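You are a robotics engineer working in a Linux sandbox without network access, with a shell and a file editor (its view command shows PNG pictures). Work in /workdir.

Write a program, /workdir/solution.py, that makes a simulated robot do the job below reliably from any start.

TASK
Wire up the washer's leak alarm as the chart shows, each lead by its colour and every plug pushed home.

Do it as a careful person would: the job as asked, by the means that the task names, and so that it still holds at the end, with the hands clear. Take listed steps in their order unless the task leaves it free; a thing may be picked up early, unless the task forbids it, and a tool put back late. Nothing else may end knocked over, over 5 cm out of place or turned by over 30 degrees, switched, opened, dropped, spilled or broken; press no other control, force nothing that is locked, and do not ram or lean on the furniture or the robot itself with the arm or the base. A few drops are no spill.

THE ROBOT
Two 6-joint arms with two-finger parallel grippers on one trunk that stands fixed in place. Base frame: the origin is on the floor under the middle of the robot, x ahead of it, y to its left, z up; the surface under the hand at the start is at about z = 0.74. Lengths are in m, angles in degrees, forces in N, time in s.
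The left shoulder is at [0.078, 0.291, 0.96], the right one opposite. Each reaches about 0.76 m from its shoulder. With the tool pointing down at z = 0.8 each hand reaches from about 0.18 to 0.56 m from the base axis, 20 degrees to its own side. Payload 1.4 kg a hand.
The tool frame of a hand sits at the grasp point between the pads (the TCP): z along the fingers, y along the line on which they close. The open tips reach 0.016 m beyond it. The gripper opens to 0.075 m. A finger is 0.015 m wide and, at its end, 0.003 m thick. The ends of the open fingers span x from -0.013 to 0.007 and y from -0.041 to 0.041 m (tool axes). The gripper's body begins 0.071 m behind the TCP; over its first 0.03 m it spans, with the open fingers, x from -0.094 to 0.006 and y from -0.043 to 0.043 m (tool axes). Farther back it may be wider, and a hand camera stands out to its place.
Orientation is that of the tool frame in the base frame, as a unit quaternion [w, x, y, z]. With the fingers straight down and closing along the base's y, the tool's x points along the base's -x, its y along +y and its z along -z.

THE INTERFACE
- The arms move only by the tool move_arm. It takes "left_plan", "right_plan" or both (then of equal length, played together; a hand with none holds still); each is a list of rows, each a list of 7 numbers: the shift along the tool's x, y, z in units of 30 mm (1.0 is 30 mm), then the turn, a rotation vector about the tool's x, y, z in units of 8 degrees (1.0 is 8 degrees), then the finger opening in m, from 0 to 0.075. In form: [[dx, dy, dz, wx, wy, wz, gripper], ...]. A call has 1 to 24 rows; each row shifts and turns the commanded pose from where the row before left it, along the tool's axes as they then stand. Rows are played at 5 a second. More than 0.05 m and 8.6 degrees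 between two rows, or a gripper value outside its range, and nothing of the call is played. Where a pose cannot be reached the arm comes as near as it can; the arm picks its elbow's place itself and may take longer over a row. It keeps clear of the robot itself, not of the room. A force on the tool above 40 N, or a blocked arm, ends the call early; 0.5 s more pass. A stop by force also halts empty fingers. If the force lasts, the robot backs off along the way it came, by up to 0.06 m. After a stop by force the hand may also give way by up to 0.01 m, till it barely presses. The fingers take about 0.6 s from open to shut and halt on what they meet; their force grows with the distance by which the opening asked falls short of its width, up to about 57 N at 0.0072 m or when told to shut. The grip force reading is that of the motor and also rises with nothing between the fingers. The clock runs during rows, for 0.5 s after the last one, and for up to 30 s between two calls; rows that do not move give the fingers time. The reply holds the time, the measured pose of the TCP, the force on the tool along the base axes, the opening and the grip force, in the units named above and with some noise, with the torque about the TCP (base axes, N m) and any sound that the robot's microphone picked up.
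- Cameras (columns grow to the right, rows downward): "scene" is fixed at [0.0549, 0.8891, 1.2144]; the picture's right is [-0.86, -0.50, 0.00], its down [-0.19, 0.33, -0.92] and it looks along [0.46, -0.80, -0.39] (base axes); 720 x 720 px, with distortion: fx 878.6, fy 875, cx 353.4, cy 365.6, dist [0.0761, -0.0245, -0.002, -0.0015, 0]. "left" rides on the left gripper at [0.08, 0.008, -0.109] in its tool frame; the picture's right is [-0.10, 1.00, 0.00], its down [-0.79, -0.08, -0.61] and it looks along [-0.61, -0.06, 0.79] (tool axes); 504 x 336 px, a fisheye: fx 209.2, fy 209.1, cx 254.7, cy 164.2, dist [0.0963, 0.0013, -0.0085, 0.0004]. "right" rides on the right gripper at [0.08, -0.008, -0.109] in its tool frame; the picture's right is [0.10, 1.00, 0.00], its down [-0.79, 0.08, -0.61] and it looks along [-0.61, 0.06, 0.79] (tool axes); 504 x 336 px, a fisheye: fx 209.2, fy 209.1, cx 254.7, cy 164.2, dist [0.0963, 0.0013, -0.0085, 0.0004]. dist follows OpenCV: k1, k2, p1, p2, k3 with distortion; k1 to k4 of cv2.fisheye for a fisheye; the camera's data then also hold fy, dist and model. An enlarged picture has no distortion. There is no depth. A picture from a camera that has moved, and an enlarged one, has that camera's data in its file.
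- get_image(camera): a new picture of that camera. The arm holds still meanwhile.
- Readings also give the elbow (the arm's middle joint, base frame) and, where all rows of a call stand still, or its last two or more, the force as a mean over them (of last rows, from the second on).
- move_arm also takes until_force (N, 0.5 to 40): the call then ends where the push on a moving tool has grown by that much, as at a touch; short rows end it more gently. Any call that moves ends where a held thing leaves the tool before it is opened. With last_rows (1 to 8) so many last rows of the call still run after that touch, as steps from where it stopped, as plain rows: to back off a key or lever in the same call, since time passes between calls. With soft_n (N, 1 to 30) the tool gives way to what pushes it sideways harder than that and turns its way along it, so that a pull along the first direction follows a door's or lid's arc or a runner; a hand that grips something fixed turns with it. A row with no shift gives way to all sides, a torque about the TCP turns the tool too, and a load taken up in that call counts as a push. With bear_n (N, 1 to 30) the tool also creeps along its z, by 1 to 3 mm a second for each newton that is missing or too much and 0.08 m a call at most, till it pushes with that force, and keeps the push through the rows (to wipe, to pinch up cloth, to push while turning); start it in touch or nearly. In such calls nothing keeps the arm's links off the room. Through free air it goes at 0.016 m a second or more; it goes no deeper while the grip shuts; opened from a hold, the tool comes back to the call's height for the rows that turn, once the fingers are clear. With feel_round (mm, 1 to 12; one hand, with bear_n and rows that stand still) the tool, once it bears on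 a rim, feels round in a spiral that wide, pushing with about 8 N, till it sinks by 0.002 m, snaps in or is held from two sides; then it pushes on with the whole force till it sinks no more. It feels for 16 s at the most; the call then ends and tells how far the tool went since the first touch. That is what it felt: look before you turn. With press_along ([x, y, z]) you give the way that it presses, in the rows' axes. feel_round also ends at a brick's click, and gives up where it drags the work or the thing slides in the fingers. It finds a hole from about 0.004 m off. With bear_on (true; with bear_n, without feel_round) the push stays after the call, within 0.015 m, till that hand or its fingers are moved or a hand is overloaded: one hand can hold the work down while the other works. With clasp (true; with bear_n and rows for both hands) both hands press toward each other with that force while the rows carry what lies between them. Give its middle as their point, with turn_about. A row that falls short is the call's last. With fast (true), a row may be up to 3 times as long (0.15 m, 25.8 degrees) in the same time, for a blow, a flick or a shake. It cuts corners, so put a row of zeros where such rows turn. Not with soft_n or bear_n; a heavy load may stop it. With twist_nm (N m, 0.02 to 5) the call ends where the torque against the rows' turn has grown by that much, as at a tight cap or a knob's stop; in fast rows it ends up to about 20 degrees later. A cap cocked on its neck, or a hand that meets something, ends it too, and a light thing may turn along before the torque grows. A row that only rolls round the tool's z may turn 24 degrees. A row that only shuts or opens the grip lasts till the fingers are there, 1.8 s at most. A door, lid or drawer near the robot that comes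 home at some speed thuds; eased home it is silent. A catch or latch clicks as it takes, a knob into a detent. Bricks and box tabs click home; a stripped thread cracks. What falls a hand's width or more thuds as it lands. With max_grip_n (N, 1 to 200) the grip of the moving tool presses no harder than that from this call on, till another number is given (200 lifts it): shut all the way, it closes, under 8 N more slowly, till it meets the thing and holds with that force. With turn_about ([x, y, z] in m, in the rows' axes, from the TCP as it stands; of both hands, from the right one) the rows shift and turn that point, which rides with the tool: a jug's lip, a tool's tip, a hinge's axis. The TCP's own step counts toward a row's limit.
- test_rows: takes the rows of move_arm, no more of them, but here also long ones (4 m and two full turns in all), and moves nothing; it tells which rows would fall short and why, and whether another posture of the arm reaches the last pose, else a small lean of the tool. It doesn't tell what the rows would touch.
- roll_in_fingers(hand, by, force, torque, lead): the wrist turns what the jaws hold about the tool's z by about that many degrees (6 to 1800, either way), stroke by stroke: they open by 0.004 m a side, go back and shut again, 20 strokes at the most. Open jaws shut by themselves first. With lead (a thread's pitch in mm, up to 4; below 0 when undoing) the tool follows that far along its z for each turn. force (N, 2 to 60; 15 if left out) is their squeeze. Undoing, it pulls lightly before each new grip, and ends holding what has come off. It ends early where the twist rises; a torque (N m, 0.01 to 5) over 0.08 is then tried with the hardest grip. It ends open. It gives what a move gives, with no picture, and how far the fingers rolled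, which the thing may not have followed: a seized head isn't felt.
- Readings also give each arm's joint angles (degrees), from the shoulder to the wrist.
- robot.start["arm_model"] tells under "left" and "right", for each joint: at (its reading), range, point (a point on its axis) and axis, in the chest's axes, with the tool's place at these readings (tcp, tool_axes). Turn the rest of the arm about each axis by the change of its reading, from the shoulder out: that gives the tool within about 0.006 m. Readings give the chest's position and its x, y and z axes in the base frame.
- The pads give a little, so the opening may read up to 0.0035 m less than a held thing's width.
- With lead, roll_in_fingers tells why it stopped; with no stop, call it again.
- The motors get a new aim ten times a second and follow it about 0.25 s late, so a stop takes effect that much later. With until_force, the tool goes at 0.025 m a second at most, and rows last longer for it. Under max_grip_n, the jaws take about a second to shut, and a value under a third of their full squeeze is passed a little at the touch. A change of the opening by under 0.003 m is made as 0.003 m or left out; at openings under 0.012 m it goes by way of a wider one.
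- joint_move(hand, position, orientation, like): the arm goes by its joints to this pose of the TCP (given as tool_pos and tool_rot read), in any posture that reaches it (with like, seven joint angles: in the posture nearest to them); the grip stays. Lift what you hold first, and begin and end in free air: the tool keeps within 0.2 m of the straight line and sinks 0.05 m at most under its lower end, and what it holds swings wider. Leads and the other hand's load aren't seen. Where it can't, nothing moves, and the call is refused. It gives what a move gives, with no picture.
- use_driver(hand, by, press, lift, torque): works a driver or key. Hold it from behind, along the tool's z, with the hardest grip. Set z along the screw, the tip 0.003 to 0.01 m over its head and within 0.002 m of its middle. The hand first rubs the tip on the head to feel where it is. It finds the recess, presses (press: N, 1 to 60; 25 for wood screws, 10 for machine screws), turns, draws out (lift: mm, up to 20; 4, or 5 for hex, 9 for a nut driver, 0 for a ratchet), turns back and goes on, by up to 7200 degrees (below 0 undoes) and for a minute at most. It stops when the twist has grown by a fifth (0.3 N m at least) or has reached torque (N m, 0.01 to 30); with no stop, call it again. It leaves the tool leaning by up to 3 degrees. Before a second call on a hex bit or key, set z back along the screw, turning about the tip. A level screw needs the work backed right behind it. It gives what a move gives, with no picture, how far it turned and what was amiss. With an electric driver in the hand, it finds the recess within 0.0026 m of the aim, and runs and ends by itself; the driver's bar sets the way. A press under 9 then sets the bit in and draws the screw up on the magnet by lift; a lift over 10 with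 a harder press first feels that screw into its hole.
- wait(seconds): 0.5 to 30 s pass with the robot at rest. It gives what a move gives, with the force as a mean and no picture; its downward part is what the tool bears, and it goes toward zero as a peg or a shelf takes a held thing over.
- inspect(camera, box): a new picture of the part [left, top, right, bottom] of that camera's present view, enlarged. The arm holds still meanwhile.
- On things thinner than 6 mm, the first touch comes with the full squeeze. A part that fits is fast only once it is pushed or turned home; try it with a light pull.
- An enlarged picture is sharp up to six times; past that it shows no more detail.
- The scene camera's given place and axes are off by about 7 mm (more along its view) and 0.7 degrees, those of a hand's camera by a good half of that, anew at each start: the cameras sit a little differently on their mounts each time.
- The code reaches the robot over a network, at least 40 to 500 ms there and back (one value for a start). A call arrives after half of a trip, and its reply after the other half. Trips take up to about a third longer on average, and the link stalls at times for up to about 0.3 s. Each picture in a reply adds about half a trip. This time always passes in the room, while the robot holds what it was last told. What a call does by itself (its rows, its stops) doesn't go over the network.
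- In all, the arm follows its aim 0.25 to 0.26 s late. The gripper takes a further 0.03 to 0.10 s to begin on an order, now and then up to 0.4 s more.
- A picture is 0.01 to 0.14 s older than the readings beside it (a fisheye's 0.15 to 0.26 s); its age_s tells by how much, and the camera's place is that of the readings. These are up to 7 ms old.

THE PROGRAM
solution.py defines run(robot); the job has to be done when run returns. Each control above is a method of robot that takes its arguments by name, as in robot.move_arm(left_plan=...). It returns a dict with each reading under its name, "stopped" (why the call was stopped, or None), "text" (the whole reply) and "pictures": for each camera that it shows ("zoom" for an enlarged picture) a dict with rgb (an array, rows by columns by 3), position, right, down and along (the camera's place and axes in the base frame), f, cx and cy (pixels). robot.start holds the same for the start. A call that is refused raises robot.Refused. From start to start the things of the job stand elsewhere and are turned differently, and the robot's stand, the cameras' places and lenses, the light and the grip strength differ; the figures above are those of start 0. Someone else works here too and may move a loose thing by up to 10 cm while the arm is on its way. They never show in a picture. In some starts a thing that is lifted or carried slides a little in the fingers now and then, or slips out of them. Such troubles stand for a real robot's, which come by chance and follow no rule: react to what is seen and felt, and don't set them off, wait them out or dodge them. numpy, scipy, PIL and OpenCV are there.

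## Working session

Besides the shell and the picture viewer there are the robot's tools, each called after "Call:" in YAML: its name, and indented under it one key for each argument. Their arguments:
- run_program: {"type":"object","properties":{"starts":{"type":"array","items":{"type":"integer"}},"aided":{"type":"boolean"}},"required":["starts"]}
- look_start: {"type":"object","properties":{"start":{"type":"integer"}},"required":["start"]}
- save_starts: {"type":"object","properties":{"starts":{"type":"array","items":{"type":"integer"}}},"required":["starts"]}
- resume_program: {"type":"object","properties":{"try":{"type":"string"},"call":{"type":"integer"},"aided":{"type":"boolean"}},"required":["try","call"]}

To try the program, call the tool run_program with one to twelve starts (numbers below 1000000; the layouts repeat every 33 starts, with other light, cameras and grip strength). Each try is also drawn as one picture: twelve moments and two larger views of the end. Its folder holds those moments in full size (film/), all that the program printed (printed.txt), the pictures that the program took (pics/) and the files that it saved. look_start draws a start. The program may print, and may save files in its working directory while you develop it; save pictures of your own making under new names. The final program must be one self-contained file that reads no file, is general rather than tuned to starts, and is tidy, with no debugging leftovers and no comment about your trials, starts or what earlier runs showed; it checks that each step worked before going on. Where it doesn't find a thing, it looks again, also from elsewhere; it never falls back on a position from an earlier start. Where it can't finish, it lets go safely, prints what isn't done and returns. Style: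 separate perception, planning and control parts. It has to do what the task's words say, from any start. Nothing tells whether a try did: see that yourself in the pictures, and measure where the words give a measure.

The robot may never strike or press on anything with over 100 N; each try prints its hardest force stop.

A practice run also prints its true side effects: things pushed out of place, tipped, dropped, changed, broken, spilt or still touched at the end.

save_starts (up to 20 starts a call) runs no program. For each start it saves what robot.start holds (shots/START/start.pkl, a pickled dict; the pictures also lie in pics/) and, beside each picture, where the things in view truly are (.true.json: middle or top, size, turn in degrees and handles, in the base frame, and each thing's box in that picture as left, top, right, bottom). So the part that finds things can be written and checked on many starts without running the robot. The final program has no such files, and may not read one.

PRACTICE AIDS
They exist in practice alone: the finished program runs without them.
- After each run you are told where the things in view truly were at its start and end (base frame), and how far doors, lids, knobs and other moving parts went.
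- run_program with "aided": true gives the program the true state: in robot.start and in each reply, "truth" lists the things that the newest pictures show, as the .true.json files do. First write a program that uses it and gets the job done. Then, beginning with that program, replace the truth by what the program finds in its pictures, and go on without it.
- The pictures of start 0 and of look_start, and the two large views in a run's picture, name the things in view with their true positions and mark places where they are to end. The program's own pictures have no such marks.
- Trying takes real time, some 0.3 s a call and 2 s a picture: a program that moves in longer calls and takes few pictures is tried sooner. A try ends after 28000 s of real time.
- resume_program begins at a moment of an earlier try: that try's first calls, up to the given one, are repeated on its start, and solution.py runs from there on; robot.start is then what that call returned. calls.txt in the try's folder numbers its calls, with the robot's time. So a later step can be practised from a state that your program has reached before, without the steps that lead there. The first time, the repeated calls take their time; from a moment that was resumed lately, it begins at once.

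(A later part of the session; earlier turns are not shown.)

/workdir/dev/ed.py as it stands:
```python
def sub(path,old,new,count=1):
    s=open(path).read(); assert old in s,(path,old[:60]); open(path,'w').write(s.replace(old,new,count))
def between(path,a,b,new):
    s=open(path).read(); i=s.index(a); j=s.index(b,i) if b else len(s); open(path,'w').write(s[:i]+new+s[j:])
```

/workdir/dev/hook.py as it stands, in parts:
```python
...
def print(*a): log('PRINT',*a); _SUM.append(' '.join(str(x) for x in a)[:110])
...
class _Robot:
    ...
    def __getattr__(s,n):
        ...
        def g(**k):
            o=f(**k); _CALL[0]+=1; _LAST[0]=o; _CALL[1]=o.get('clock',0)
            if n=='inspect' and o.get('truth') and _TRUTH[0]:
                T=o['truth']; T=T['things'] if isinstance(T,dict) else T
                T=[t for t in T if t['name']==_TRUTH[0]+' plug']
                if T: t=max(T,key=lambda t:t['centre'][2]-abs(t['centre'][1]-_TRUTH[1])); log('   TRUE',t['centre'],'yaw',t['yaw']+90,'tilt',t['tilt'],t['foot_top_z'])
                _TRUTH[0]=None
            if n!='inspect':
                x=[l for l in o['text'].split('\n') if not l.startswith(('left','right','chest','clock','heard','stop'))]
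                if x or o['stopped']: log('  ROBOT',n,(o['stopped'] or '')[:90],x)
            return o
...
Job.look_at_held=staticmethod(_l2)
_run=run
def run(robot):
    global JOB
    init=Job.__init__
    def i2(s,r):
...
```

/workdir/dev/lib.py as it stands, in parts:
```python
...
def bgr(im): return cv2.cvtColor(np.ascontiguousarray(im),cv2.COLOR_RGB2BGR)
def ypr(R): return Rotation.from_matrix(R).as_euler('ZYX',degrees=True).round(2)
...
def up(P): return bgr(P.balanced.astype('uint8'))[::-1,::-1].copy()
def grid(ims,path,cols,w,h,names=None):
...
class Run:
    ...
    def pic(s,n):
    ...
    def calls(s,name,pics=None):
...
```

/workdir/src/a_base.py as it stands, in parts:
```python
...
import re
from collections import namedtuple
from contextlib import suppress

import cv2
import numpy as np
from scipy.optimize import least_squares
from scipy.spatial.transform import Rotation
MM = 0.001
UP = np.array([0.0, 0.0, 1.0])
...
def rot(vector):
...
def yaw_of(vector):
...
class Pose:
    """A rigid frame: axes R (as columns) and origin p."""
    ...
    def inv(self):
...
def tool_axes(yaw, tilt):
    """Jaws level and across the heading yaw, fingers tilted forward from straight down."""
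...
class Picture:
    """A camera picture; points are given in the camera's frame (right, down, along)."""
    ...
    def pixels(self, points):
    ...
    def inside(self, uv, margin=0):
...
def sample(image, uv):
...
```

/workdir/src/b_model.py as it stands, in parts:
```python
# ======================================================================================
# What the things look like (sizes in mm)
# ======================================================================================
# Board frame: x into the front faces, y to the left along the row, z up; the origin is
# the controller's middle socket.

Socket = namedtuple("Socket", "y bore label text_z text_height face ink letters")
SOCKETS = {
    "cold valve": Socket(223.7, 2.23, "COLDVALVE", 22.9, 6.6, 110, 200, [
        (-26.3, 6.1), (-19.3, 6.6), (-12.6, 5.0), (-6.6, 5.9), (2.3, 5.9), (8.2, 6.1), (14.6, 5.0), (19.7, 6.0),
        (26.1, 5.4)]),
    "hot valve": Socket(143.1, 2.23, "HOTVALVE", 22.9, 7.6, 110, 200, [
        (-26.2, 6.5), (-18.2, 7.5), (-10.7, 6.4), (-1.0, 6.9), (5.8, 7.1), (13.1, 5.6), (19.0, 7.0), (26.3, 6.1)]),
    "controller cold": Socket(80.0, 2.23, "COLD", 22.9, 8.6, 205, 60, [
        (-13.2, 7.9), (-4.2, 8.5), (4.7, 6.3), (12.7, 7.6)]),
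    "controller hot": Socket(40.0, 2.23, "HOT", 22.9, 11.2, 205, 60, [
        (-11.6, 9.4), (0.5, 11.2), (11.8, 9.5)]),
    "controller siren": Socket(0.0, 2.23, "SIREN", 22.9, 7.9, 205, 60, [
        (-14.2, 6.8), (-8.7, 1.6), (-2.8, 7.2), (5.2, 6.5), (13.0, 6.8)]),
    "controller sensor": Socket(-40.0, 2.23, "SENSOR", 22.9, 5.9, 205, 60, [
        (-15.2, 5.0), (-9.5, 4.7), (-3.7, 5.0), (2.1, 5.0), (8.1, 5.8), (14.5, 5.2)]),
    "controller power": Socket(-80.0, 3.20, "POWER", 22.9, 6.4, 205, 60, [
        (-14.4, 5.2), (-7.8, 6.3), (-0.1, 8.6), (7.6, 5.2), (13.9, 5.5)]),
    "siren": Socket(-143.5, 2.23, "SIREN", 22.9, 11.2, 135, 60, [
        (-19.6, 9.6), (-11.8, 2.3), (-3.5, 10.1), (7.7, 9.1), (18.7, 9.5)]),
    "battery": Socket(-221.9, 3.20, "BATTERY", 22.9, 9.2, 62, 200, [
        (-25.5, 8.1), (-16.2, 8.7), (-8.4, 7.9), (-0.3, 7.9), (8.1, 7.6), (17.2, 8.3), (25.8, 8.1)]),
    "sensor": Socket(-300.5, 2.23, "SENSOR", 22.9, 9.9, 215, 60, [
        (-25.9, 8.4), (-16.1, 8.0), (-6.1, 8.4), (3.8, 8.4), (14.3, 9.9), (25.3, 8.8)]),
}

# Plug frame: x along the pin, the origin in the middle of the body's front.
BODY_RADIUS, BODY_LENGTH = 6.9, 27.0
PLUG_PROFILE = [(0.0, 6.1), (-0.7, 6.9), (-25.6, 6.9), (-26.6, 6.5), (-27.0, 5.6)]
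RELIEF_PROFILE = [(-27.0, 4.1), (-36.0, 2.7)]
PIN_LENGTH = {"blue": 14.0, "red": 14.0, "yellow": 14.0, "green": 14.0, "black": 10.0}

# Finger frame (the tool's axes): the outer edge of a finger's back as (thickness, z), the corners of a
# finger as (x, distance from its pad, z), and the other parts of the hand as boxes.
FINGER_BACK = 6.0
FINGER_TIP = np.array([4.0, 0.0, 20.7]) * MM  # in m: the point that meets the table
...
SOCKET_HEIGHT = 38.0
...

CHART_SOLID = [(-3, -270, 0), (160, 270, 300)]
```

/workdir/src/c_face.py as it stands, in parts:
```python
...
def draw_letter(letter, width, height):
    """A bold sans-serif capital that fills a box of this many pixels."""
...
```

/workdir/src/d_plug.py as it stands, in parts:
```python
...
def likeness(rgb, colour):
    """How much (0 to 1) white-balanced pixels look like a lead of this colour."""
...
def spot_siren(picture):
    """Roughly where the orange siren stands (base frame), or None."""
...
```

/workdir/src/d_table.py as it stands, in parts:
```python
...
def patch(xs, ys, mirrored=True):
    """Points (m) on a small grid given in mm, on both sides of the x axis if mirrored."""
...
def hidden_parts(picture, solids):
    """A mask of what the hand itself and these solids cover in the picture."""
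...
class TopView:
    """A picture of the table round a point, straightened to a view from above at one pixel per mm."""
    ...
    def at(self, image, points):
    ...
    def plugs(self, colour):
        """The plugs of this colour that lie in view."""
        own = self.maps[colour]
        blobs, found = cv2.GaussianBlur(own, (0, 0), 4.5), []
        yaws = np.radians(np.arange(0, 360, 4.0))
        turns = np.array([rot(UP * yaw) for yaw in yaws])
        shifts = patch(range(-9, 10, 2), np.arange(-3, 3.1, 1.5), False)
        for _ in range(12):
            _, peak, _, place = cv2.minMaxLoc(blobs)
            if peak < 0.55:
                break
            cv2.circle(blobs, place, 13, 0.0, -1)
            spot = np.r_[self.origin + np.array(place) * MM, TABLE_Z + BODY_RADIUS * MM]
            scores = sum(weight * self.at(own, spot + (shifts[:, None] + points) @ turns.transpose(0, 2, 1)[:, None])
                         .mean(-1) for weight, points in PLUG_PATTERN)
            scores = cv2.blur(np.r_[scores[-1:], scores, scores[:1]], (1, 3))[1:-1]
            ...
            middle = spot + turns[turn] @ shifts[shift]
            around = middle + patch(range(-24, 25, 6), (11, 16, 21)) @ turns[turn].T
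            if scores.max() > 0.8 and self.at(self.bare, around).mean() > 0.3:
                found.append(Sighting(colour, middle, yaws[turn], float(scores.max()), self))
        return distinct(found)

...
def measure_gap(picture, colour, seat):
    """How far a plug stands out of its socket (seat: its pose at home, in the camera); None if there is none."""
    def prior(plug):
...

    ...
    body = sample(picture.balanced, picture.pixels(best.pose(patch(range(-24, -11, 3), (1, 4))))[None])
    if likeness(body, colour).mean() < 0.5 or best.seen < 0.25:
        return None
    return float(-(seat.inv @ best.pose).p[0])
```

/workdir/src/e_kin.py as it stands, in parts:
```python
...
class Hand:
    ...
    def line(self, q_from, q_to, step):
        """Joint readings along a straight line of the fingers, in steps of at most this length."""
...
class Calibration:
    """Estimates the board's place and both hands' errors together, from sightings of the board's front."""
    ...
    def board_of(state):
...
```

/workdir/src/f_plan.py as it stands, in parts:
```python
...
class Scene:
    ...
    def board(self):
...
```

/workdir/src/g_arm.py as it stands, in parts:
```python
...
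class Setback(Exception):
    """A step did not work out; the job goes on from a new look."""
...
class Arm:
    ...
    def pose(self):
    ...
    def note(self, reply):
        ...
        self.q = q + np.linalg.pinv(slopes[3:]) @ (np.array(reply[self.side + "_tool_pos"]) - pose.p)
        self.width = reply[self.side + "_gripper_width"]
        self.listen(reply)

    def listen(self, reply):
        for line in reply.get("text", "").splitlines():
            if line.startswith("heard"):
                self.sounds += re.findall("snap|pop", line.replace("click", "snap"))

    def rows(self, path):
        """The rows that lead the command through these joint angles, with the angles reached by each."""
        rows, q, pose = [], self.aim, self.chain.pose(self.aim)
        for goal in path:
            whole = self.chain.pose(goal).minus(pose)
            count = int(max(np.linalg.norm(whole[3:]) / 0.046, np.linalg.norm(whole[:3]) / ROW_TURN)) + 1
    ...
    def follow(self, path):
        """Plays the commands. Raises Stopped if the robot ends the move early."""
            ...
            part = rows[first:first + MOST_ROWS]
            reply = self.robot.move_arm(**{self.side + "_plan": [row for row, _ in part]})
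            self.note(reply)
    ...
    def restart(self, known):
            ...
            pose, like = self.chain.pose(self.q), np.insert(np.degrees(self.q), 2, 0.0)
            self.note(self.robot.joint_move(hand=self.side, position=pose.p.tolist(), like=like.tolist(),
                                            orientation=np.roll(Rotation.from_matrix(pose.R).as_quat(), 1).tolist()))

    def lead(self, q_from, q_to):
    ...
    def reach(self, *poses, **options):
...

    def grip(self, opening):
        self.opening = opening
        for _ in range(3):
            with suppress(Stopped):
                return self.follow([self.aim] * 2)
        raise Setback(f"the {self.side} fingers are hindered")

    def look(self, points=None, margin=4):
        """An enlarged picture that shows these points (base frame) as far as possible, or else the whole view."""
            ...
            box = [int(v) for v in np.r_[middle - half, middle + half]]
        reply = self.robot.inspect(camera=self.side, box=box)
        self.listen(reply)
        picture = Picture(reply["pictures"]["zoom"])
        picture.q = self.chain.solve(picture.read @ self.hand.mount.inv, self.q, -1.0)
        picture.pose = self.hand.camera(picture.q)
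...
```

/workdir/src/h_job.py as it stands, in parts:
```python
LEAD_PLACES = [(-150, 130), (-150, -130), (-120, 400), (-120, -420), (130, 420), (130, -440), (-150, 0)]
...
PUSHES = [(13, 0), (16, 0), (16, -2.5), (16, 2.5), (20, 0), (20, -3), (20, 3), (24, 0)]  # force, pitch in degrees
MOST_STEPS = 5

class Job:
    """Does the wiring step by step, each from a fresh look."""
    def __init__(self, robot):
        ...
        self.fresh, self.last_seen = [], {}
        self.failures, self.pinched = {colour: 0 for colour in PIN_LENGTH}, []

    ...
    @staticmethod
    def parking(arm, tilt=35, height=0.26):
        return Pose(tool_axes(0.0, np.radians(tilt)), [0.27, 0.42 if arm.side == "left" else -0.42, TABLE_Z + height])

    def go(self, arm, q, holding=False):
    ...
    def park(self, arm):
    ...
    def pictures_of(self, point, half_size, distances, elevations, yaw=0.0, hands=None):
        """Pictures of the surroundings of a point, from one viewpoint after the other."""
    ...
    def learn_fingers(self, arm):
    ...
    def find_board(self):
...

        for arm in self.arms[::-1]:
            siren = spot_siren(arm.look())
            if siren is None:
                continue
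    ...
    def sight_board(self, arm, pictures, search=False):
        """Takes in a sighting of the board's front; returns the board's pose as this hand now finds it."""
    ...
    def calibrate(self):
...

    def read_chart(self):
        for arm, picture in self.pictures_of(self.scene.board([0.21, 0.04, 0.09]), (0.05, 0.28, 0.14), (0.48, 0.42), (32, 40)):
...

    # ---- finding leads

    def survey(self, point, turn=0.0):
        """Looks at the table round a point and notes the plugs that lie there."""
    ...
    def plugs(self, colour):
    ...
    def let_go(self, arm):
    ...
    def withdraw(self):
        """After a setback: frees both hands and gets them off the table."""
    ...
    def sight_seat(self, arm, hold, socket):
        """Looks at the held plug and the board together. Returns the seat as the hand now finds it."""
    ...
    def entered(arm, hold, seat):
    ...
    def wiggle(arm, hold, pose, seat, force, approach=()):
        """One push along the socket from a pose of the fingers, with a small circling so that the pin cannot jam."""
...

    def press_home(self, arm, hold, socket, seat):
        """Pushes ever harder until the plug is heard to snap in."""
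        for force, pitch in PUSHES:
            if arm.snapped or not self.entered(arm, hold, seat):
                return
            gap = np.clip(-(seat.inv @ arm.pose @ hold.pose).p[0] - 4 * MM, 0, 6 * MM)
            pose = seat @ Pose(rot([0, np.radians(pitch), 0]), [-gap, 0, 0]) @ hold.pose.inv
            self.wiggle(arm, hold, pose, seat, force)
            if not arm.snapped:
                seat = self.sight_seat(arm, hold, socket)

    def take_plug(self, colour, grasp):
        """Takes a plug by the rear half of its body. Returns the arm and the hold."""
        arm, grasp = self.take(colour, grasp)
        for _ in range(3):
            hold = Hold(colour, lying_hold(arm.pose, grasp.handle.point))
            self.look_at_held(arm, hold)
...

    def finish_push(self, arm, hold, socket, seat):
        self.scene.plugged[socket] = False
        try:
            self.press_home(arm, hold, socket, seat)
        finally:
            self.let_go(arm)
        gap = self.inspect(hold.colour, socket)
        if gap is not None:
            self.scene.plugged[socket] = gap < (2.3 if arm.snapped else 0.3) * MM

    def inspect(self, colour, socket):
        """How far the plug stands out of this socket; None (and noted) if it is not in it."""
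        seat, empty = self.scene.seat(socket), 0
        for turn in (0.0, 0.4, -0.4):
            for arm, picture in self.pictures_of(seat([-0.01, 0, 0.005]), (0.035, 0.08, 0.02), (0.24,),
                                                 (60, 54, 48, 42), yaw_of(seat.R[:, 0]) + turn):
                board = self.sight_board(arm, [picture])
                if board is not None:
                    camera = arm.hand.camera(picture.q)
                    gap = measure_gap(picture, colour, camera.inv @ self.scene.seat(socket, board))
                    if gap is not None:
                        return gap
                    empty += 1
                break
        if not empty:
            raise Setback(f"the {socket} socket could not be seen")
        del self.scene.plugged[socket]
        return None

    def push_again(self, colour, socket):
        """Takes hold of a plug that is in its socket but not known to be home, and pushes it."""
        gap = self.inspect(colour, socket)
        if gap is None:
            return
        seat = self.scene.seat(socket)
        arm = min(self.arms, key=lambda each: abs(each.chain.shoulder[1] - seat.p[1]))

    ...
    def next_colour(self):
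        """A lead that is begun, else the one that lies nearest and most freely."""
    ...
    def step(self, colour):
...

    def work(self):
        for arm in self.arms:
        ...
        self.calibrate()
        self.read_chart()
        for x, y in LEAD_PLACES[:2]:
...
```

```bash
cd /workdir; cat > /tmp/e.py <<'E'
exec(open('/workdir/dev/ed.py').read())
sub('src/g_arm.py','''    def grip(self, opening):
        self.opening = opening
''','''    def grip(self, opening):
        if opening and not self.opening:
            with suppress(Stopped):
                self.follow([self.q] * 2)  # the robot forgets a pending push as the fingers open
            self.aim = self.q
        self.opening = opening
''')
sub('dev/hook.py',"if not l.startswith(('left','right','chest','clock','heard','stop'))]","if not l.startswith(('left','right','chest','clock','heard','stop')) or l.startswith(('left hand','right hand'))]")
E
python /tmp/e.py
cat > dev/t17.py <<'E'
exec(open('/workdir/dev/lib.py').read())
ims=[]
for s in (0,1,2):
    R=Run(f'033_start{s}'); P=R.pic(8); print(P.rgb.shape,P.focal,P.pose.p,P.side); ims.append(up(P))
grid(ims,'view/a.png',2,800,520)
E
python dev/t17.py; ls shots | head -40 | tr '\n' ' '; python - <<'E'
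import json,glob
for s in range(33):
    for f in sorted(glob.glob(f'/workdir/shots/{s}/pics/*.true.json')):
        T=json.load(open(f)); T=T['things'] if isinstance(T,dict) else T
        c=[t for t in T if 'chart' in t['name']]
        if c: print(s,{k:v for k,v in c[0].items() if k in('centre','yaw','size','tilt')}); break
E
```

```text
(504, 504, 3) [265.3 265.3] [0.2954 0.0942 1.1212] left
(504, 504, 3) [267.4 267.4] [0.288  0.0971 1.1228] left
(504, 504, 3) [269.5 269.5] [0.3271 0.153  1.124 ] left
0 1 10 11 12 13 14 15 16 17 18 19 2 20 21 22 23 24 25 26 27 28 29 3 30 31 32 4 5 6 7 8 9 18 {'centre': [0.717, -0.039, 0.873], 'size': [0.42, 0.193, 0.265], 'yaw': -85.0, 'tilt': 0}
22 {'centre': [0.702, -0.003, 0.873], 'size': [0.42, 0.193, 0.265], 'yaw': -90.0, 'tilt': 0}
```

View /workdir/view/a.png

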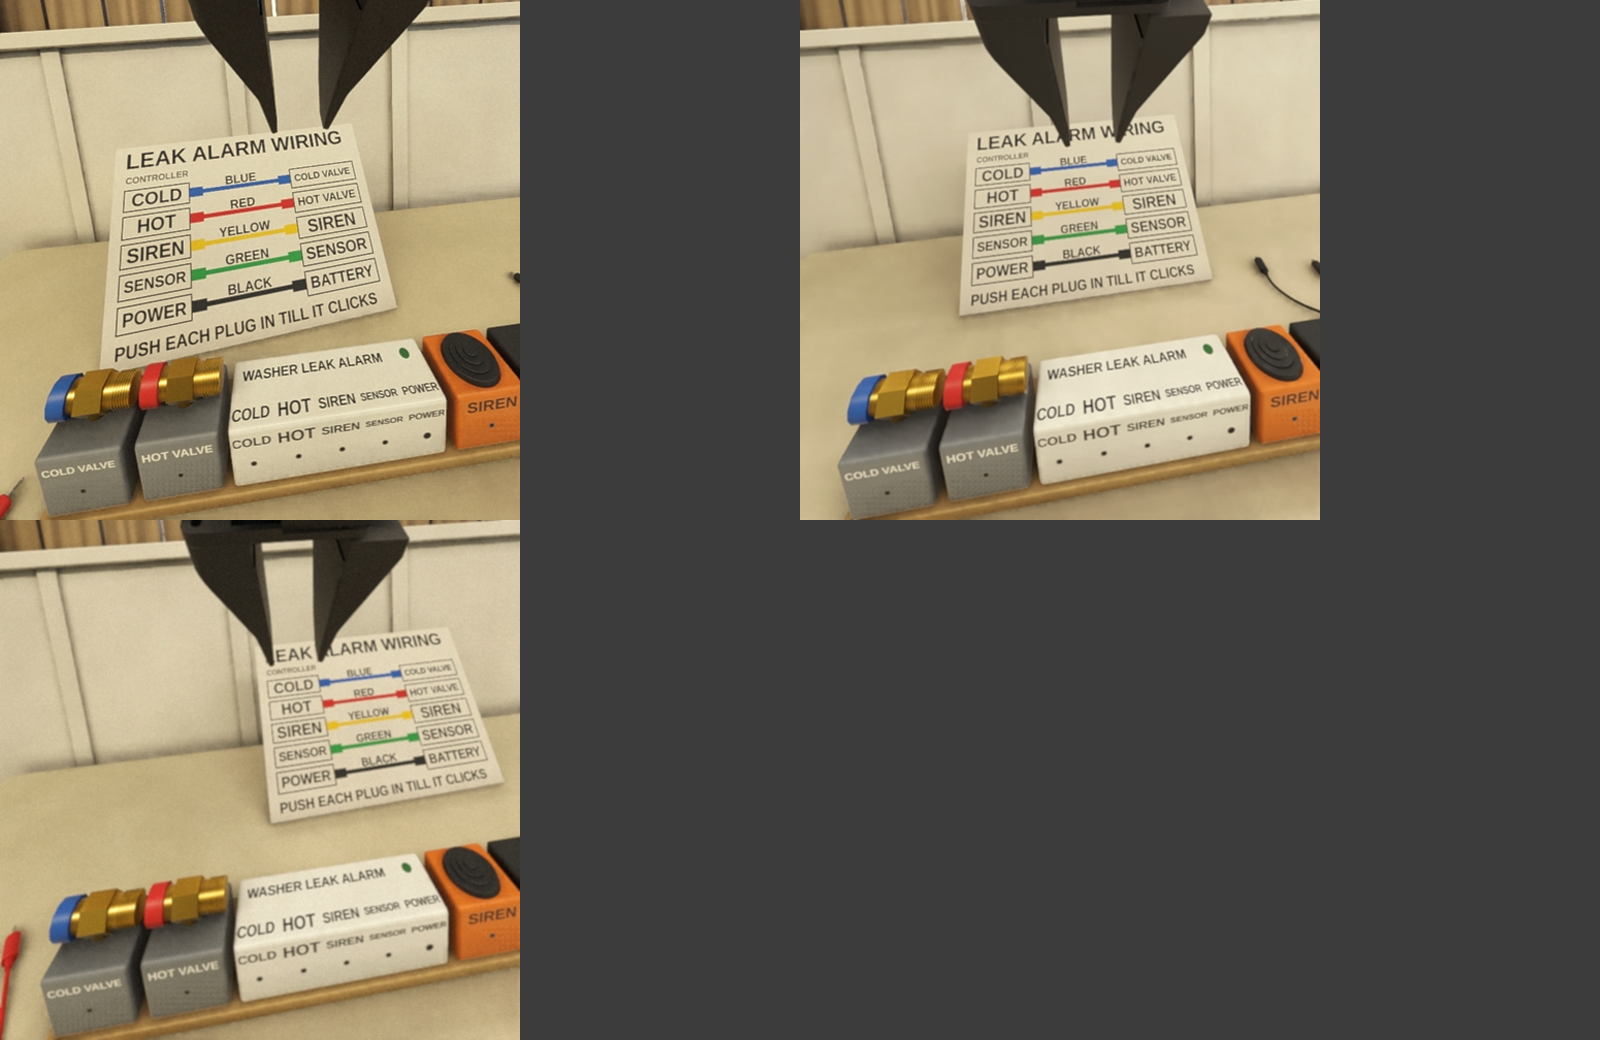

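```bash
cd /workdir; cat > dev/t17.py <<'E'
exec(open('/workdir/dev/lib.py').read())
ims=[]
for s,(x,y,a) in {0:(.721,.144,6),2:(.836,-.032,2)}.items():
    R=Run(f'033_start{s}'); P=R.pic(8)
    C=Pose(rot(UP*np.radians(a)),[x,y,.74])@Pose(rot([0,np.radians(26.8),0]),[-.0965,0,0])
    ys=np.arange(230,-230,-.5); zs=np.arange(320,-20,-.5)
    g=np.stack(np.broadcast_arrays(0.,ys[None],zs[:,None]),-1)*MM
    im=bgr(sample(P.balanced,P.pixels(P.pose.inv(C(g)))).astype('uint8'))
    for z in range(0,301,50): cv2.putText(im,str(z),(0,int((320-z)*2)),0,.4,(255,0,255)); cv2.line(im,(20,int((320-z)*2)),(40,int((320-z)*2)),(255,0,255))
    for yy in range(-200,201,50): cv2.putText(im,str(yy),(int((230-yy)*2),675),0,.4,(255,0,255)); cv2.line(im,(int((230-yy)*2),650),(int((230-yy)*2),665),(255,0,255))
    ims.append(im)
cv2.imwrite('view/a.png',np.hstack(ims))
E
python dev/t17.py
```

```text
(no output)
```

View /workdir/view/a.png

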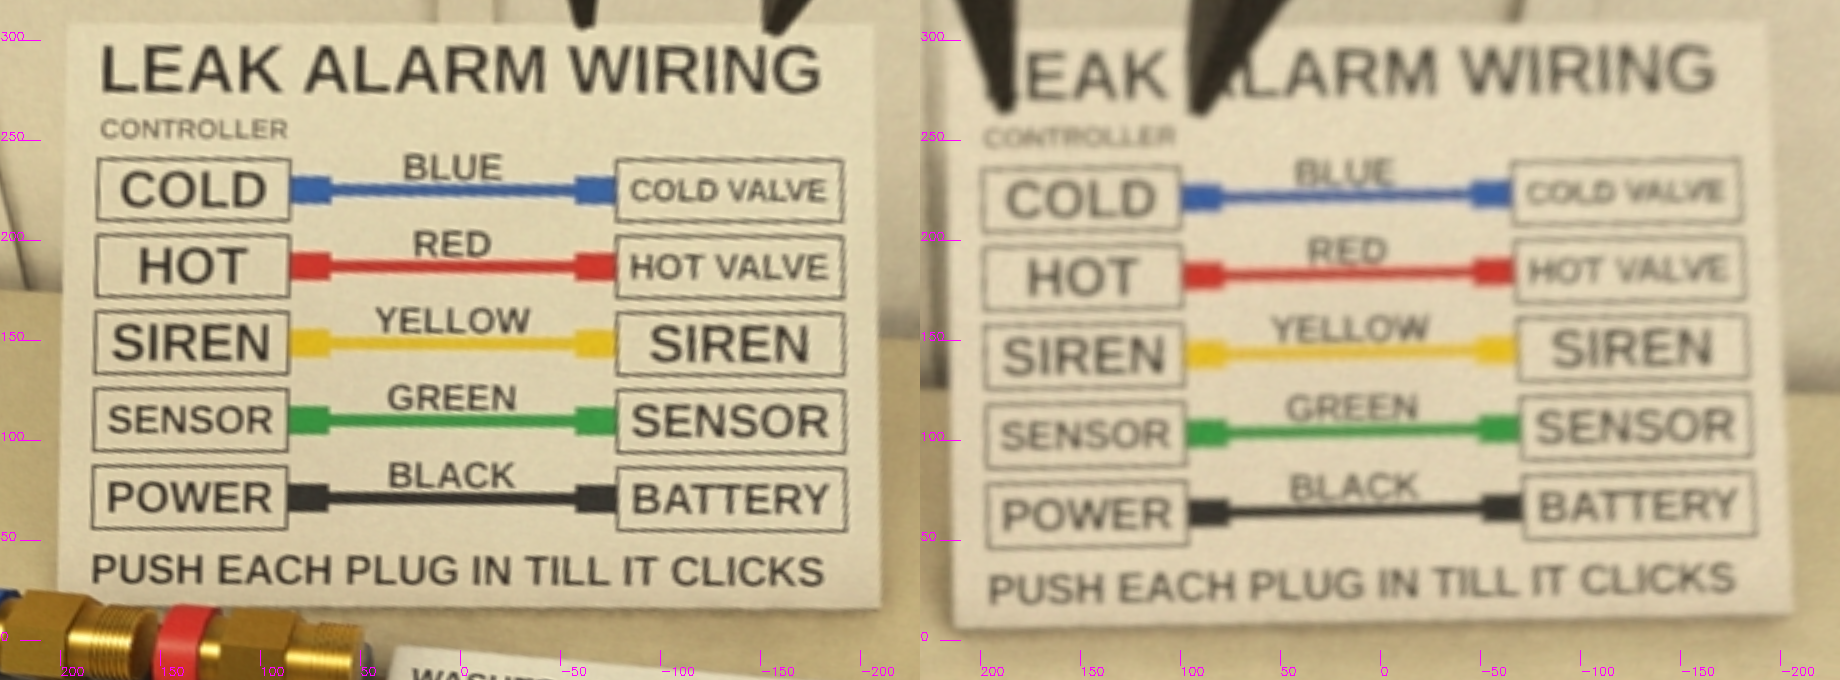

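```bash
cd /workdir; cat > /tmp/e.py <<'E'
exec(open('/workdir/dev/ed.py').read())
sub('src/b_model.py','''CHART_SOLID = [(-3, -270, 0), (160, 270, 300)]
''','''# Chart frame: x into the sheet, y to its left, z up along it; the origin is in the middle of its lower edge.
CHART_LEAN = np.radians(26.8)
CHART_SOLID = [(-12, -225, 0), (160, 225, 310)]
CHART_ROWS = 55.5 + 39.7 * np.arange(5)
LINK_ENDS = (83.0, -64.0)
CHART_COLUMNS = [(143.7, 86.0), (-133.7, 103.0)]  # the controller's and the devices': middle, widest word
WORD_HEIGHT = 18.0
''')
sub('src/a_base.py','from scipy.optimize import least_squares','from scipy.optimize import least_squares, linear_sum_assignment')
sub('src/a_base.py','from contextlib import suppress\n','from contextlib import suppress\nfrom itertools import product\n')
open('src/d_chart.py','w').write('''# ======================================================================================
# Perception: the chart
# ======================================================================================


def chart_points(ys, zs):
    """Points (m) of the sheet: a row of them for each z (mm)."""
    return np.stack(np.broadcast_arrays(0.0, np.asarray(ys)[None], np.asarray(zs)[:, None]), -1) * MM


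LINKS = chart_points(np.linspace(*LINK_ENDS, 7), CHART_ROWS)
LINK_PATTERN = [(0.6, LINKS), (0.4, chart_points(np.add.outer(LINK_ENDS, (-6, 6)).ravel(), CHART_ROWS)),
                (-1.0, chart_points(np.add.outer(LINK_ENDS, (-5, 0, 5)).ravel(), CHART_ROWS[1:] - 20))]


def locate_chart(picture, board):
    """The pose of the chart that stands behind the board, from its five links; None if it is not seen."""
    ink = np.max([likeness(picture.balanced, colour) for colour in COLOURS], 0) * (1 - hidden_parts(picture, []))
    best, spans = np.array([0.19, 0.0, 0.0]), np.array([0.16, 0.33, 0.27])
    for steps, blur in (((0.008, 0.01, 0.045), 0.004), ((0.002, 0.003, 0.012), 0.002)):
        smooth = cv2.GaussianBlur(ink.astype(np.float32), (0, 0), blur * picture.focal[0] / 0.5)
        xs, ys, yaws = (np.arange(b - span, b + span, step) for b, span, step in zip(best, spans, steps))
        places = np.array(list(product(xs, ys, [-SOCKET_HEIGHT * MM])))
        scores = np.zeros((len(yaws), len(places)))
        for row, yaw in zip(scores, yaws):
            for weight, points in LINK_PATTERN:
                turned = points.reshape(-1, 3) @ (rot(UP * yaw) @ rot([0, CHART_LEAN, 0])).T
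                uv = picture.pixels((picture.pose.inv @ board)(places[:, None] + turned))
                row += weight * (sample(smooth, uv) * picture.inside(uv)).mean(1)
        turn, place = np.unravel_index(scores.argmax(), scores.shape)
        best, spans = np.r_[places[place, :2], yaws[turn]], 2.5 * np.array(steps)
    chart = board @ Pose(rot(UP * best[2]) @ rot([0, CHART_LEAN, 0]), places[place])
    return chart if scores.max() > 0.4 else None


def draw_word(socket, widest):
    """A socket's name as the chart prints it, white on black, at two pixels per mm."""
    (first, first_width), (last, last_width) = socket.letters[0], socket.letters[-1]
    left, right = first - first_width / 2, last + last_width / 2
    scale = 8 * min(WORD_HEIGHT / socket.text_height, widest / (right - left))
    height = round(socket.text_height * scale)
    ink = np.zeros((height, round((right - left) * scale) + 2), np.float32)
    for letter, (offset, width) in zip(socket.label, socket.letters):
        start, columns = round((offset - width / 2 - left) * scale), round(width * scale)
        ink[:, start:start + columns] = draw_letter(letter, columns, height)
    ink = np.pad(ink, ((20, 20), (max(round(8 * widest) - ink.shape[1], 0) // 2 + 8,) * 2))
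    return cv2.GaussianBlur(cv2.resize(ink, None, fx=0.25, fy=0.25, interpolation=cv2.INTER_AREA), (0, 0), 1.2)


def assign(names, scores, least):
    """A different name for each row of scores; None unless each is the row's best and good enough."""
    rows, columns = linear_sum_assignment(scores, maximize=True)
    plain = (columns == scores.argmax(1)).all() and scores[rows, columns].min() > least
    return [names[column] for column in columns] if plain else None


def read_chart(picture, chart):
    """For each colour, the two sockets that the chart joins with it; None where it cannot be read."""
    def seen(points):
        return sample(picture.balanced, picture.pixels(picture.pose.inv(chart(points))))

    ends = seen(chart_points(np.add.outer(LINK_ENDS, (-4, 0, 4)).ravel(), CHART_ROWS))
    colours = assign(COLOURS, np.column_stack([likeness(ends, colour).mean(1) for colour in COLOURS]), 0.5)
    columns = []
    for (middle, widest), own in zip(CHART_COLUMNS, (True, False)):
        names = [name for name in SOCKETS if name.startswith("controller") == own]
        words = [draw_word(SOCKETS[name], widest) for name in names]
        across = middle - np.arange(-widest / 2 - 9, widest / 2 + 9, 0.5)
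        boxes = [-seen(chart_points(across, z - np.arange(-18, 18, 0.5))).mean(-1) for z in CHART_ROWS]
        scores = [[cv2.matchTemplate(box, word, cv2.TM_CCOEFF_NORMED).max() for word in words] for box in boxes]
        columns.append(assign(names, np.array(scores), 0.5))
    return dict(zip(colours, zip(*columns))) if colours and all(columns) else None


''')
sub('src/b_model.py','''PIN_LENGTH = {"blue": 14.0, "red": 14.0, "yellow": 14.0, "green": 14.0, "black": 10.0}
''','''PIN_LENGTH = {"blue": 14.0, "red": 14.0, "yellow": 14.0, "green": 14.0, "black": 10.0}
COLOURS = list(PIN_LENGTH)
''')
E
python /tmp/e.py; mv src/d_chart.py src/d_wiring.py
cat > dev/t17.py <<'E'
exec(open('/workdir/dev/lib.py').read())
_a=assign
def assign(n,s,l): print(np.round(s,2)); return _a(n,s,l)
for s in (0,1,2):
    R=Run(f'033_start{s}'); P=R.pic(8); B=Calibration.board_of(R.state)
    t=time.time(); C=locate_chart(P,B); print(time.time()-t, C.p, ypr(C.R), B.inv(C.p))
    print(read_chart(P,C))
E
python dev/t17.py
```

```text
0.20350265502929688 [0.6509 0.1297 0.7401] [ 6.23 26.8   0.  ] [ 0.156  0.076 -0.038]
[[0. 0. 0. 0. 1.]
 [0. 0. 0. 1. 0.]
 [0. 0. 1. 0. 0.]
 [0. 1. 0. 0. 0.]
 [1. 0. 0. 0. 0.]]
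[[0.46 0.29 0.44 0.44 0.9 ]
 [0.26 0.23 0.32 0.92 0.47]
 [0.3  0.3  0.75 0.26 0.19]
 [0.27 0.85 0.29 0.17 0.2 ]
 [0.7  0.23 0.41 0.22 0.15]]
[[0.23 0.27 0.26 0.92 0.29]
 [0.31 0.23 0.4  0.25 0.92]
 [0.24 0.24 0.7  0.15 0.16]
 [0.34 0.94 0.22 0.34 0.3 ]
 [0.92 0.45 0.24 0.32 0.28]]
{'black': ('controller power', 'battery'), 'green': ('controller sensor', 'sensor'), 'yellow': ('controller siren', 'siren'), 'red': ('controller hot', 'hot valve'), 'blue': ('controller cold', 'cold valve')}
0.2029552459716797 [0.7099 0.0895 0.74  ] [ 1.38 26.8  -0.  ] [ 0.224  0.029 -0.038]
[[0. 0. 0. 0. 1.]
 [0. 0. 0. 1. 0.]
 [0. 0. 1. 0. 0.]
 [0. 1. 0. 0. 0.]
 [1. 0. 0. 0. 0.]]
[[0.46 0.3  0.47 0.48 0.92]
 [0.29 0.27 0.38 0.92 0.52]
 [0.36 0.3  0.76 0.27 0.3 ]
 [0.29 0.85 0.26 0.16 0.14]
 [0.7  0.19 0.41 0.19 0.16]]
[[0.24 0.3  0.27 0.92 0.29]
 [0.31 0.26 0.4  0.26 0.92]
 [0.26 0.24 0.71 0.17 0.2 ]
 [0.38 0.91 0.19 0.41 0.34]
 [0.85 0.48 0.24 0.37 0.28]]
{'black': ('controller power', 'battery'), 'green': ('controller sensor', 'sensor'), 'yellow': ('controller siren', 'siren'), 'red': ('controller hot', 'hot valve'), 'blue': ('controller cold', 'cold valve')}
0.21449804306030273 [ 0.7577 -0.0378  0.7401] [ 3.96 26.8   0.  ] [ 0.234 -0.151 -0.038]
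[[0. 0. 0. 0. 1.]
 [0. 0. 0. 1. 0.]
 [0. 0. 1. 0. 0.]
 [0. 1. 0. 0. 0.]
 [1. 0. 0. 0. 0.]]
[[0.46 0.32 0.48 0.5  0.9 ]
 [0.32 0.28 0.43 0.88 0.53]
 [0.35 0.34 0.75 0.26 0.24]
 [0.3  0.84 0.26 0.18 0.14]
 [0.71 0.22 0.42 0.18 0.17]]
[[0.27 0.34 0.33 0.87 0.36]
 [0.3  0.28 0.4  0.29 0.85]
 [0.25 0.23 0.67 0.16 0.17]
 [0.38 0.8  0.2  0.4  0.34]
 [0.74 0.5  0.24 0.39 0.32]]
{'black': ('controller power', 'battery'), 'green': ('controller sensor', 'sensor'), 'yellow': ('controller siren', 'siren'), 'red': ('controller hot', 'hot valve'), 'blue': ('controller cold', 'cold valve')}
```

```bash
cd /workdir; cat > /tmp/e.py <<'E'
exec(open('/workdir/dev/ed.py').read())
between('src/h_job.py','    def read_chart(self):','    # ---- finding leads','''    def study_chart(self):
        for y in (0.0, -0.12, 0.12):
            for arm, picture in self.pictures_of(self.scene.board([0.24, y, 0.11]), (0.05, 0.36, 0.14), (0.5, 0.44),
                                                 (32, 40)):
                chart = locate_chart(picture, self.scene.board)
                if chart is not None:
                    picture = arm.look(chart(chart_points((-220, 220), (0, 280)).reshape(-1, 3)))
                    self.scene.chart = locate_chart(picture, self.scene.board) or chart
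                    self.wiring = read_chart(picture, self.scene.chart) or {}
                    if self.wiring:
                        return
        raise Setback("the chart could not be read")

''')
sub('src/h_job.py','self.read_chart()','self.study_chart()')
sub('src/b_model.py','CHART_SOLID = [(-12, -225, 0), (160, 225, 310)]','CHART_SOLID = [(-25, -225, 0), (100, 225, 310)]')
sub('src/d_table.py','''            around = middle + patch(range(-24, 25, 6), (11, 16, 21)) @ turns[turn].T
            if scores.max() > 0.8 and self.at(self.bare, around).mean() > 0.3:
''','''            around = middle + patch(range(-24, 25, 6), (11, 16, 21)) @ turns[turn].T
            sides = self.at(self.bare, around).reshape(-1, 2).mean(0)
            if scores.max() > 0.8 and (sides.min() > 0.25 if colour == "black" else sides.mean() > 0.3):
''')
E
python /tmp/e.py; grep -n "def study_chart" -B3 -A18 src/h_job.py | tail -8
cat > dev/t18.py <<'E'
exec(open('/workdir/dev/lib.py').read())
for name in sys.argv[1:]:
    R=Run(name)
    for n,a,_ in R.calls('__init__'):
        V=TopView(*a[1:])
        if a[3]>.1:
            b=V.plugs('black')
            if b: print(name,n,[(s.middle[:2].round(3).tolist(),round(s.score,2)) for s in b])
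E
python dev/t18.py 033_start0 033_start1 033_start2
```

```text
117-        raise Setback("the chart could not be read")
118-
119-    # ---- finding leads
120-
121-    def survey(self, point, turn=0.0):
122-        """Looks at the table round a point and notes the plugs that lie there."""
123-        point = np.r_[point[:2], TABLE_Z]
124-        for _, picture in self.pictures_of(point, (0.14, 0.19, 0), (0.37, 0.31), (74, 66, 58, 50, 42), turn):
```

```bash
cd /workdir; cat > /tmp/e.py <<'E'
exec(open('/workdir/dev/ed.py').read())
f='src/g_arm.py'
sub(f,'''        self.width = reply[self.side + "_gripper_width"]
        self.listen(reply)

    def listen(self, reply):
        for line in reply.get("text", "").splitlines():
            if line.startswith("heard"):
                self.sounds += re.findall("snap|pop", line.replace("click", "snap"))
''','''        self.width = reply[self.side + "_gripper_width"]

    def call(self, control, **arguments):
        """Uses one of the robot's controls and notes what was heard meanwhile."""
        try:
            reply = control(**arguments)
        except self.robot.Refused as refusal:
            raise Setback(f"the robot refused: {refusal}") from refusal
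        for line in reply["text"].splitlines():
            if line.startswith("heard"):
                self.sounds += re.findall("snap|pop", line.replace("click", "snap"))
        return reply
''')
sub(f,'''reply = self.robot.move_arm(**{self.side + "_plan": [row for row, _ in part]})''','''reply = self.call(self.robot.move_arm, **{self.side + "_plan": [row for row, _ in part]})''')
sub(f,'''            self.note(self.robot.joint_move(hand=self.side, position=pose.p.tolist(), like=like.tolist(),
                                            orientation=np.roll(Rotation.from_matrix(pose.R).as_quat(), 1).tolist()))
''','''            self.note(self.call(self.robot.joint_move, hand=self.side, position=pose.p.tolist(), like=like.tolist(),
                                orientation=np.roll(Rotation.from_matrix(pose.R).as_quat(), 1).tolist()))
''')
sub(f,'''        reply = self.robot.inspect(camera=self.side, box=box)
        self.listen(reply)
        picture = Picture(reply["pictures"]["zoom"])
''','''        picture = Picture(self.call(self.robot.inspect, camera=self.side, box=box)["pictures"]["zoom"])
''')
f='src/h_job.py'
sub(f,'MOST_STEPS = 5','LIGHT_PULL = 4.0\nHOME_GAP = 2.3 * MM  # the most that a latched plug seems to stand out\nMOST_STEPS = 60')
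sub(f,'''    def parking(arm, tilt=35, height=0.26):
        return Pose(tool_axes(0.0, np.radians(tilt)), [0.27, 0.42 if arm.side == "left" else -0.42, TABLE_Z + height])
''','''    def parking(arm, tilt=35, height=0.26, inward=0.0):
        side = 1 if arm.side == "left" else -1
        return Pose(tool_axes(-side * inward, np.radians(tilt)), [0.27, side * (0.42 - inward / 3), TABLE_Z + height])
''')
sub(f,'''        for arm in self.arms[::-1]:
            siren = spot_siren(arm.look())
''','''        for inward, arm in product((0.0, 0.4, 0.7), self.arms[::-1]):
            if inward:
                self.parked.discard(arm)
                arm.reach(self.parking(arm, inward=inward), rest=2)
            siren = spot_siren(arm.look())
''')
between(f,'    def press_home(self','    def take_plug(self','''    def press_home(self, arm, hold, socket, seat):
        """Pushes ever harder until the plug is heard to snap in, or else holds against a light pull."""
        for force, pitch in PUSHES:
            if arm.snapped or not self.entered(arm, hold, seat):
                return arm.snapped
            gap = np.clip(-(seat.inv @ arm.pose @ hold.pose).p[0] - 4 * MM, 0, 6 * MM)
            pose = seat @ Pose(rot([0, np.radians(pitch), 0]), [-gap, 0, 0]) @ hold.pose.inv
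            self.wiggle(arm, hold, pose, seat, force)
            if not arm.snapped:
                seat = self.sight_seat(arm, hold, socket)
        if not arm.snapped:
            self.wiggle(arm, hold, seat @ hold.pose.inv, seat, -LIGHT_PULL)
            seat = self.sight_seat(arm, hold, socket)
        return arm.snapped or (seat.inv @ arm.pose @ hold.pose).p[0] > -1.5 * MM

''')
between(f,'    def finish_push(self','    def push_again(self','''    def finish_push(self, arm, hold, socket, seat):
        self.scene.plugged[socket] = False
        try:
            home = self.press_home(arm, hold, socket, seat)
        finally:
            self.let_go(arm)
        self.check(socket, home)

    def check(self, socket, was_home):
        """Looks whether a plug is in this socket and still home, and notes that. Returns how far it stands out."""
        seat, gaps = self.scene.seat(socket), []
        colour = next(colour for colour, sockets in self.wiring.items() if socket in sockets)
        for turn in (0.0, 0.4, -0.4, 0.2, -0.2):
            for arm, picture in self.pictures_of(seat([-0.01, 0, 0.005]), (0.035, 0.08, 0.02), (0.24,),
                                                 (60, 54, 48, 42), yaw_of(seat.R[:, 0]) + turn):
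                board = self.sight_board(arm, [picture])
                if board is not None:
                    camera = arm.hand.camera(picture.q)
                    gaps.append(measure_gap(picture, colour, camera.inv @ self.scene.seat(socket, board)))
                break
            if len(gaps) == 3 or min(gaps, default=np.inf) < (HOME_GAP if was_home else np.inf):
                break
        if not gaps:
            raise Setback(f"the {socket} socket could not be seen")
        self.scene.plugged[socket] = was_home and min(gaps) < HOME_GAP
        if min(gaps) == np.inf:
            del self.scene.plugged[socket]
        return min(gaps)

''')
sub(f,'''        gap = self.inspect(colour, socket)
        if gap is None:
            return
        seat = self.scene.seat(socket)
''','''        gap = self.check(socket, False)
        if socket not in self.scene.plugged:
            return
        seat = self.scene.seat(socket)
''')
sub('src/d_table.py','''at home, in the camera); None if there is none."""''','''at home, in the camera); endless if there is none."""''')
sub('src/d_table.py','''best.seen < 0.25:
        return None''','''best.seen < 0.25:
        return np.inf''')
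s=open(f).read(); i=s.index('    def work(self):')
open(f,'w').write(s[:i]+'''    def prepare(self):
        for arm in self.arms:
            self.learn_fingers(arm)
            arm.opening = OPEN
        self.find_board()
        self.calibrate()
        self.study_chart()
        for x, y in LEAD_PLACES[:2]:
            self.survey(self.scene.board([x * MM, y * MM, 0]))

    def undone(self):
        """The colour and socket of each plug that is not known to be home."""
        return [(colour, socket) for colour, sockets in self.wiring.items() for socket in sockets
                if not self.scene.plugged.get(socket)]

    def work(self):
        unchecked = []
        for _ in range(MOST_STEPS):
            loose = [(colour, socket) for colour, socket in self.undone() if socket in self.scene.plugged]
            colour = loose[0][0] if loose else self.next_colour()
            for arm in self.arms:
                arm.sounds.clear()
            try:
                while unchecked:
                    socket = unchecked.pop()
                    self.check(socket, self.scene.plugged[socket])
                    colour = None
                if not self.undone():
                    return
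                if colour is not None:
                    self.push_again(*loose[0]) if loose else self.step(colour)
            except Setback as setback:
                print(f"Trying again: {setback}")
                self.failures[colour] += 1
                self.withdraw()
            if not self.undone() or any("pop" in arm.sounds for arm in self.arms):
                unchecked = [socket for socket in SOCKETS if socket in self.scene.plugged]

    def finish(self):
        """Gets both hands clear and tells how far the job has got."""
        if self.scene is not None:
            self.withdraw()
            for arm in self.arms:
                with suppress(Setback):
                    self.park(arm)
        if not self.wiring:
            print("Not done: no lead is plugged in.")
        elif self.undone():
            print("Not done: " + ", ".join(f"the {colour} plug at {socket}" for colour, socket in self.undone()))
        else:
            print("All leads are plugged in as the chart shows.")


def run(robot):
    job = Job(robot)
    try:
        job.prepare()
        job.work()
    except Setback as setback:
        print(f"Stopped: {setback}")
    job.finish()
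''')
sub(f,'self.failures, self.pinched = {colour: 0 for colour in PIN_LENGTH}, []','self.failures, self.pinched = Counter(), []')
sub('src/a_base.py','import namedtuple','import Counter, namedtuple')
sub('dev/hook.py',"_run=run\n","_run=run\nMOST_STEPS=22\n_wrap(G,'read_chart',lambda r,p,c:f'{c.p} {r is not None}',False)\n")
E
python /tmp/e.py; dev/build.sh dev/hook.py; python -c "import solution"
```

```text
2032 solution.py
```

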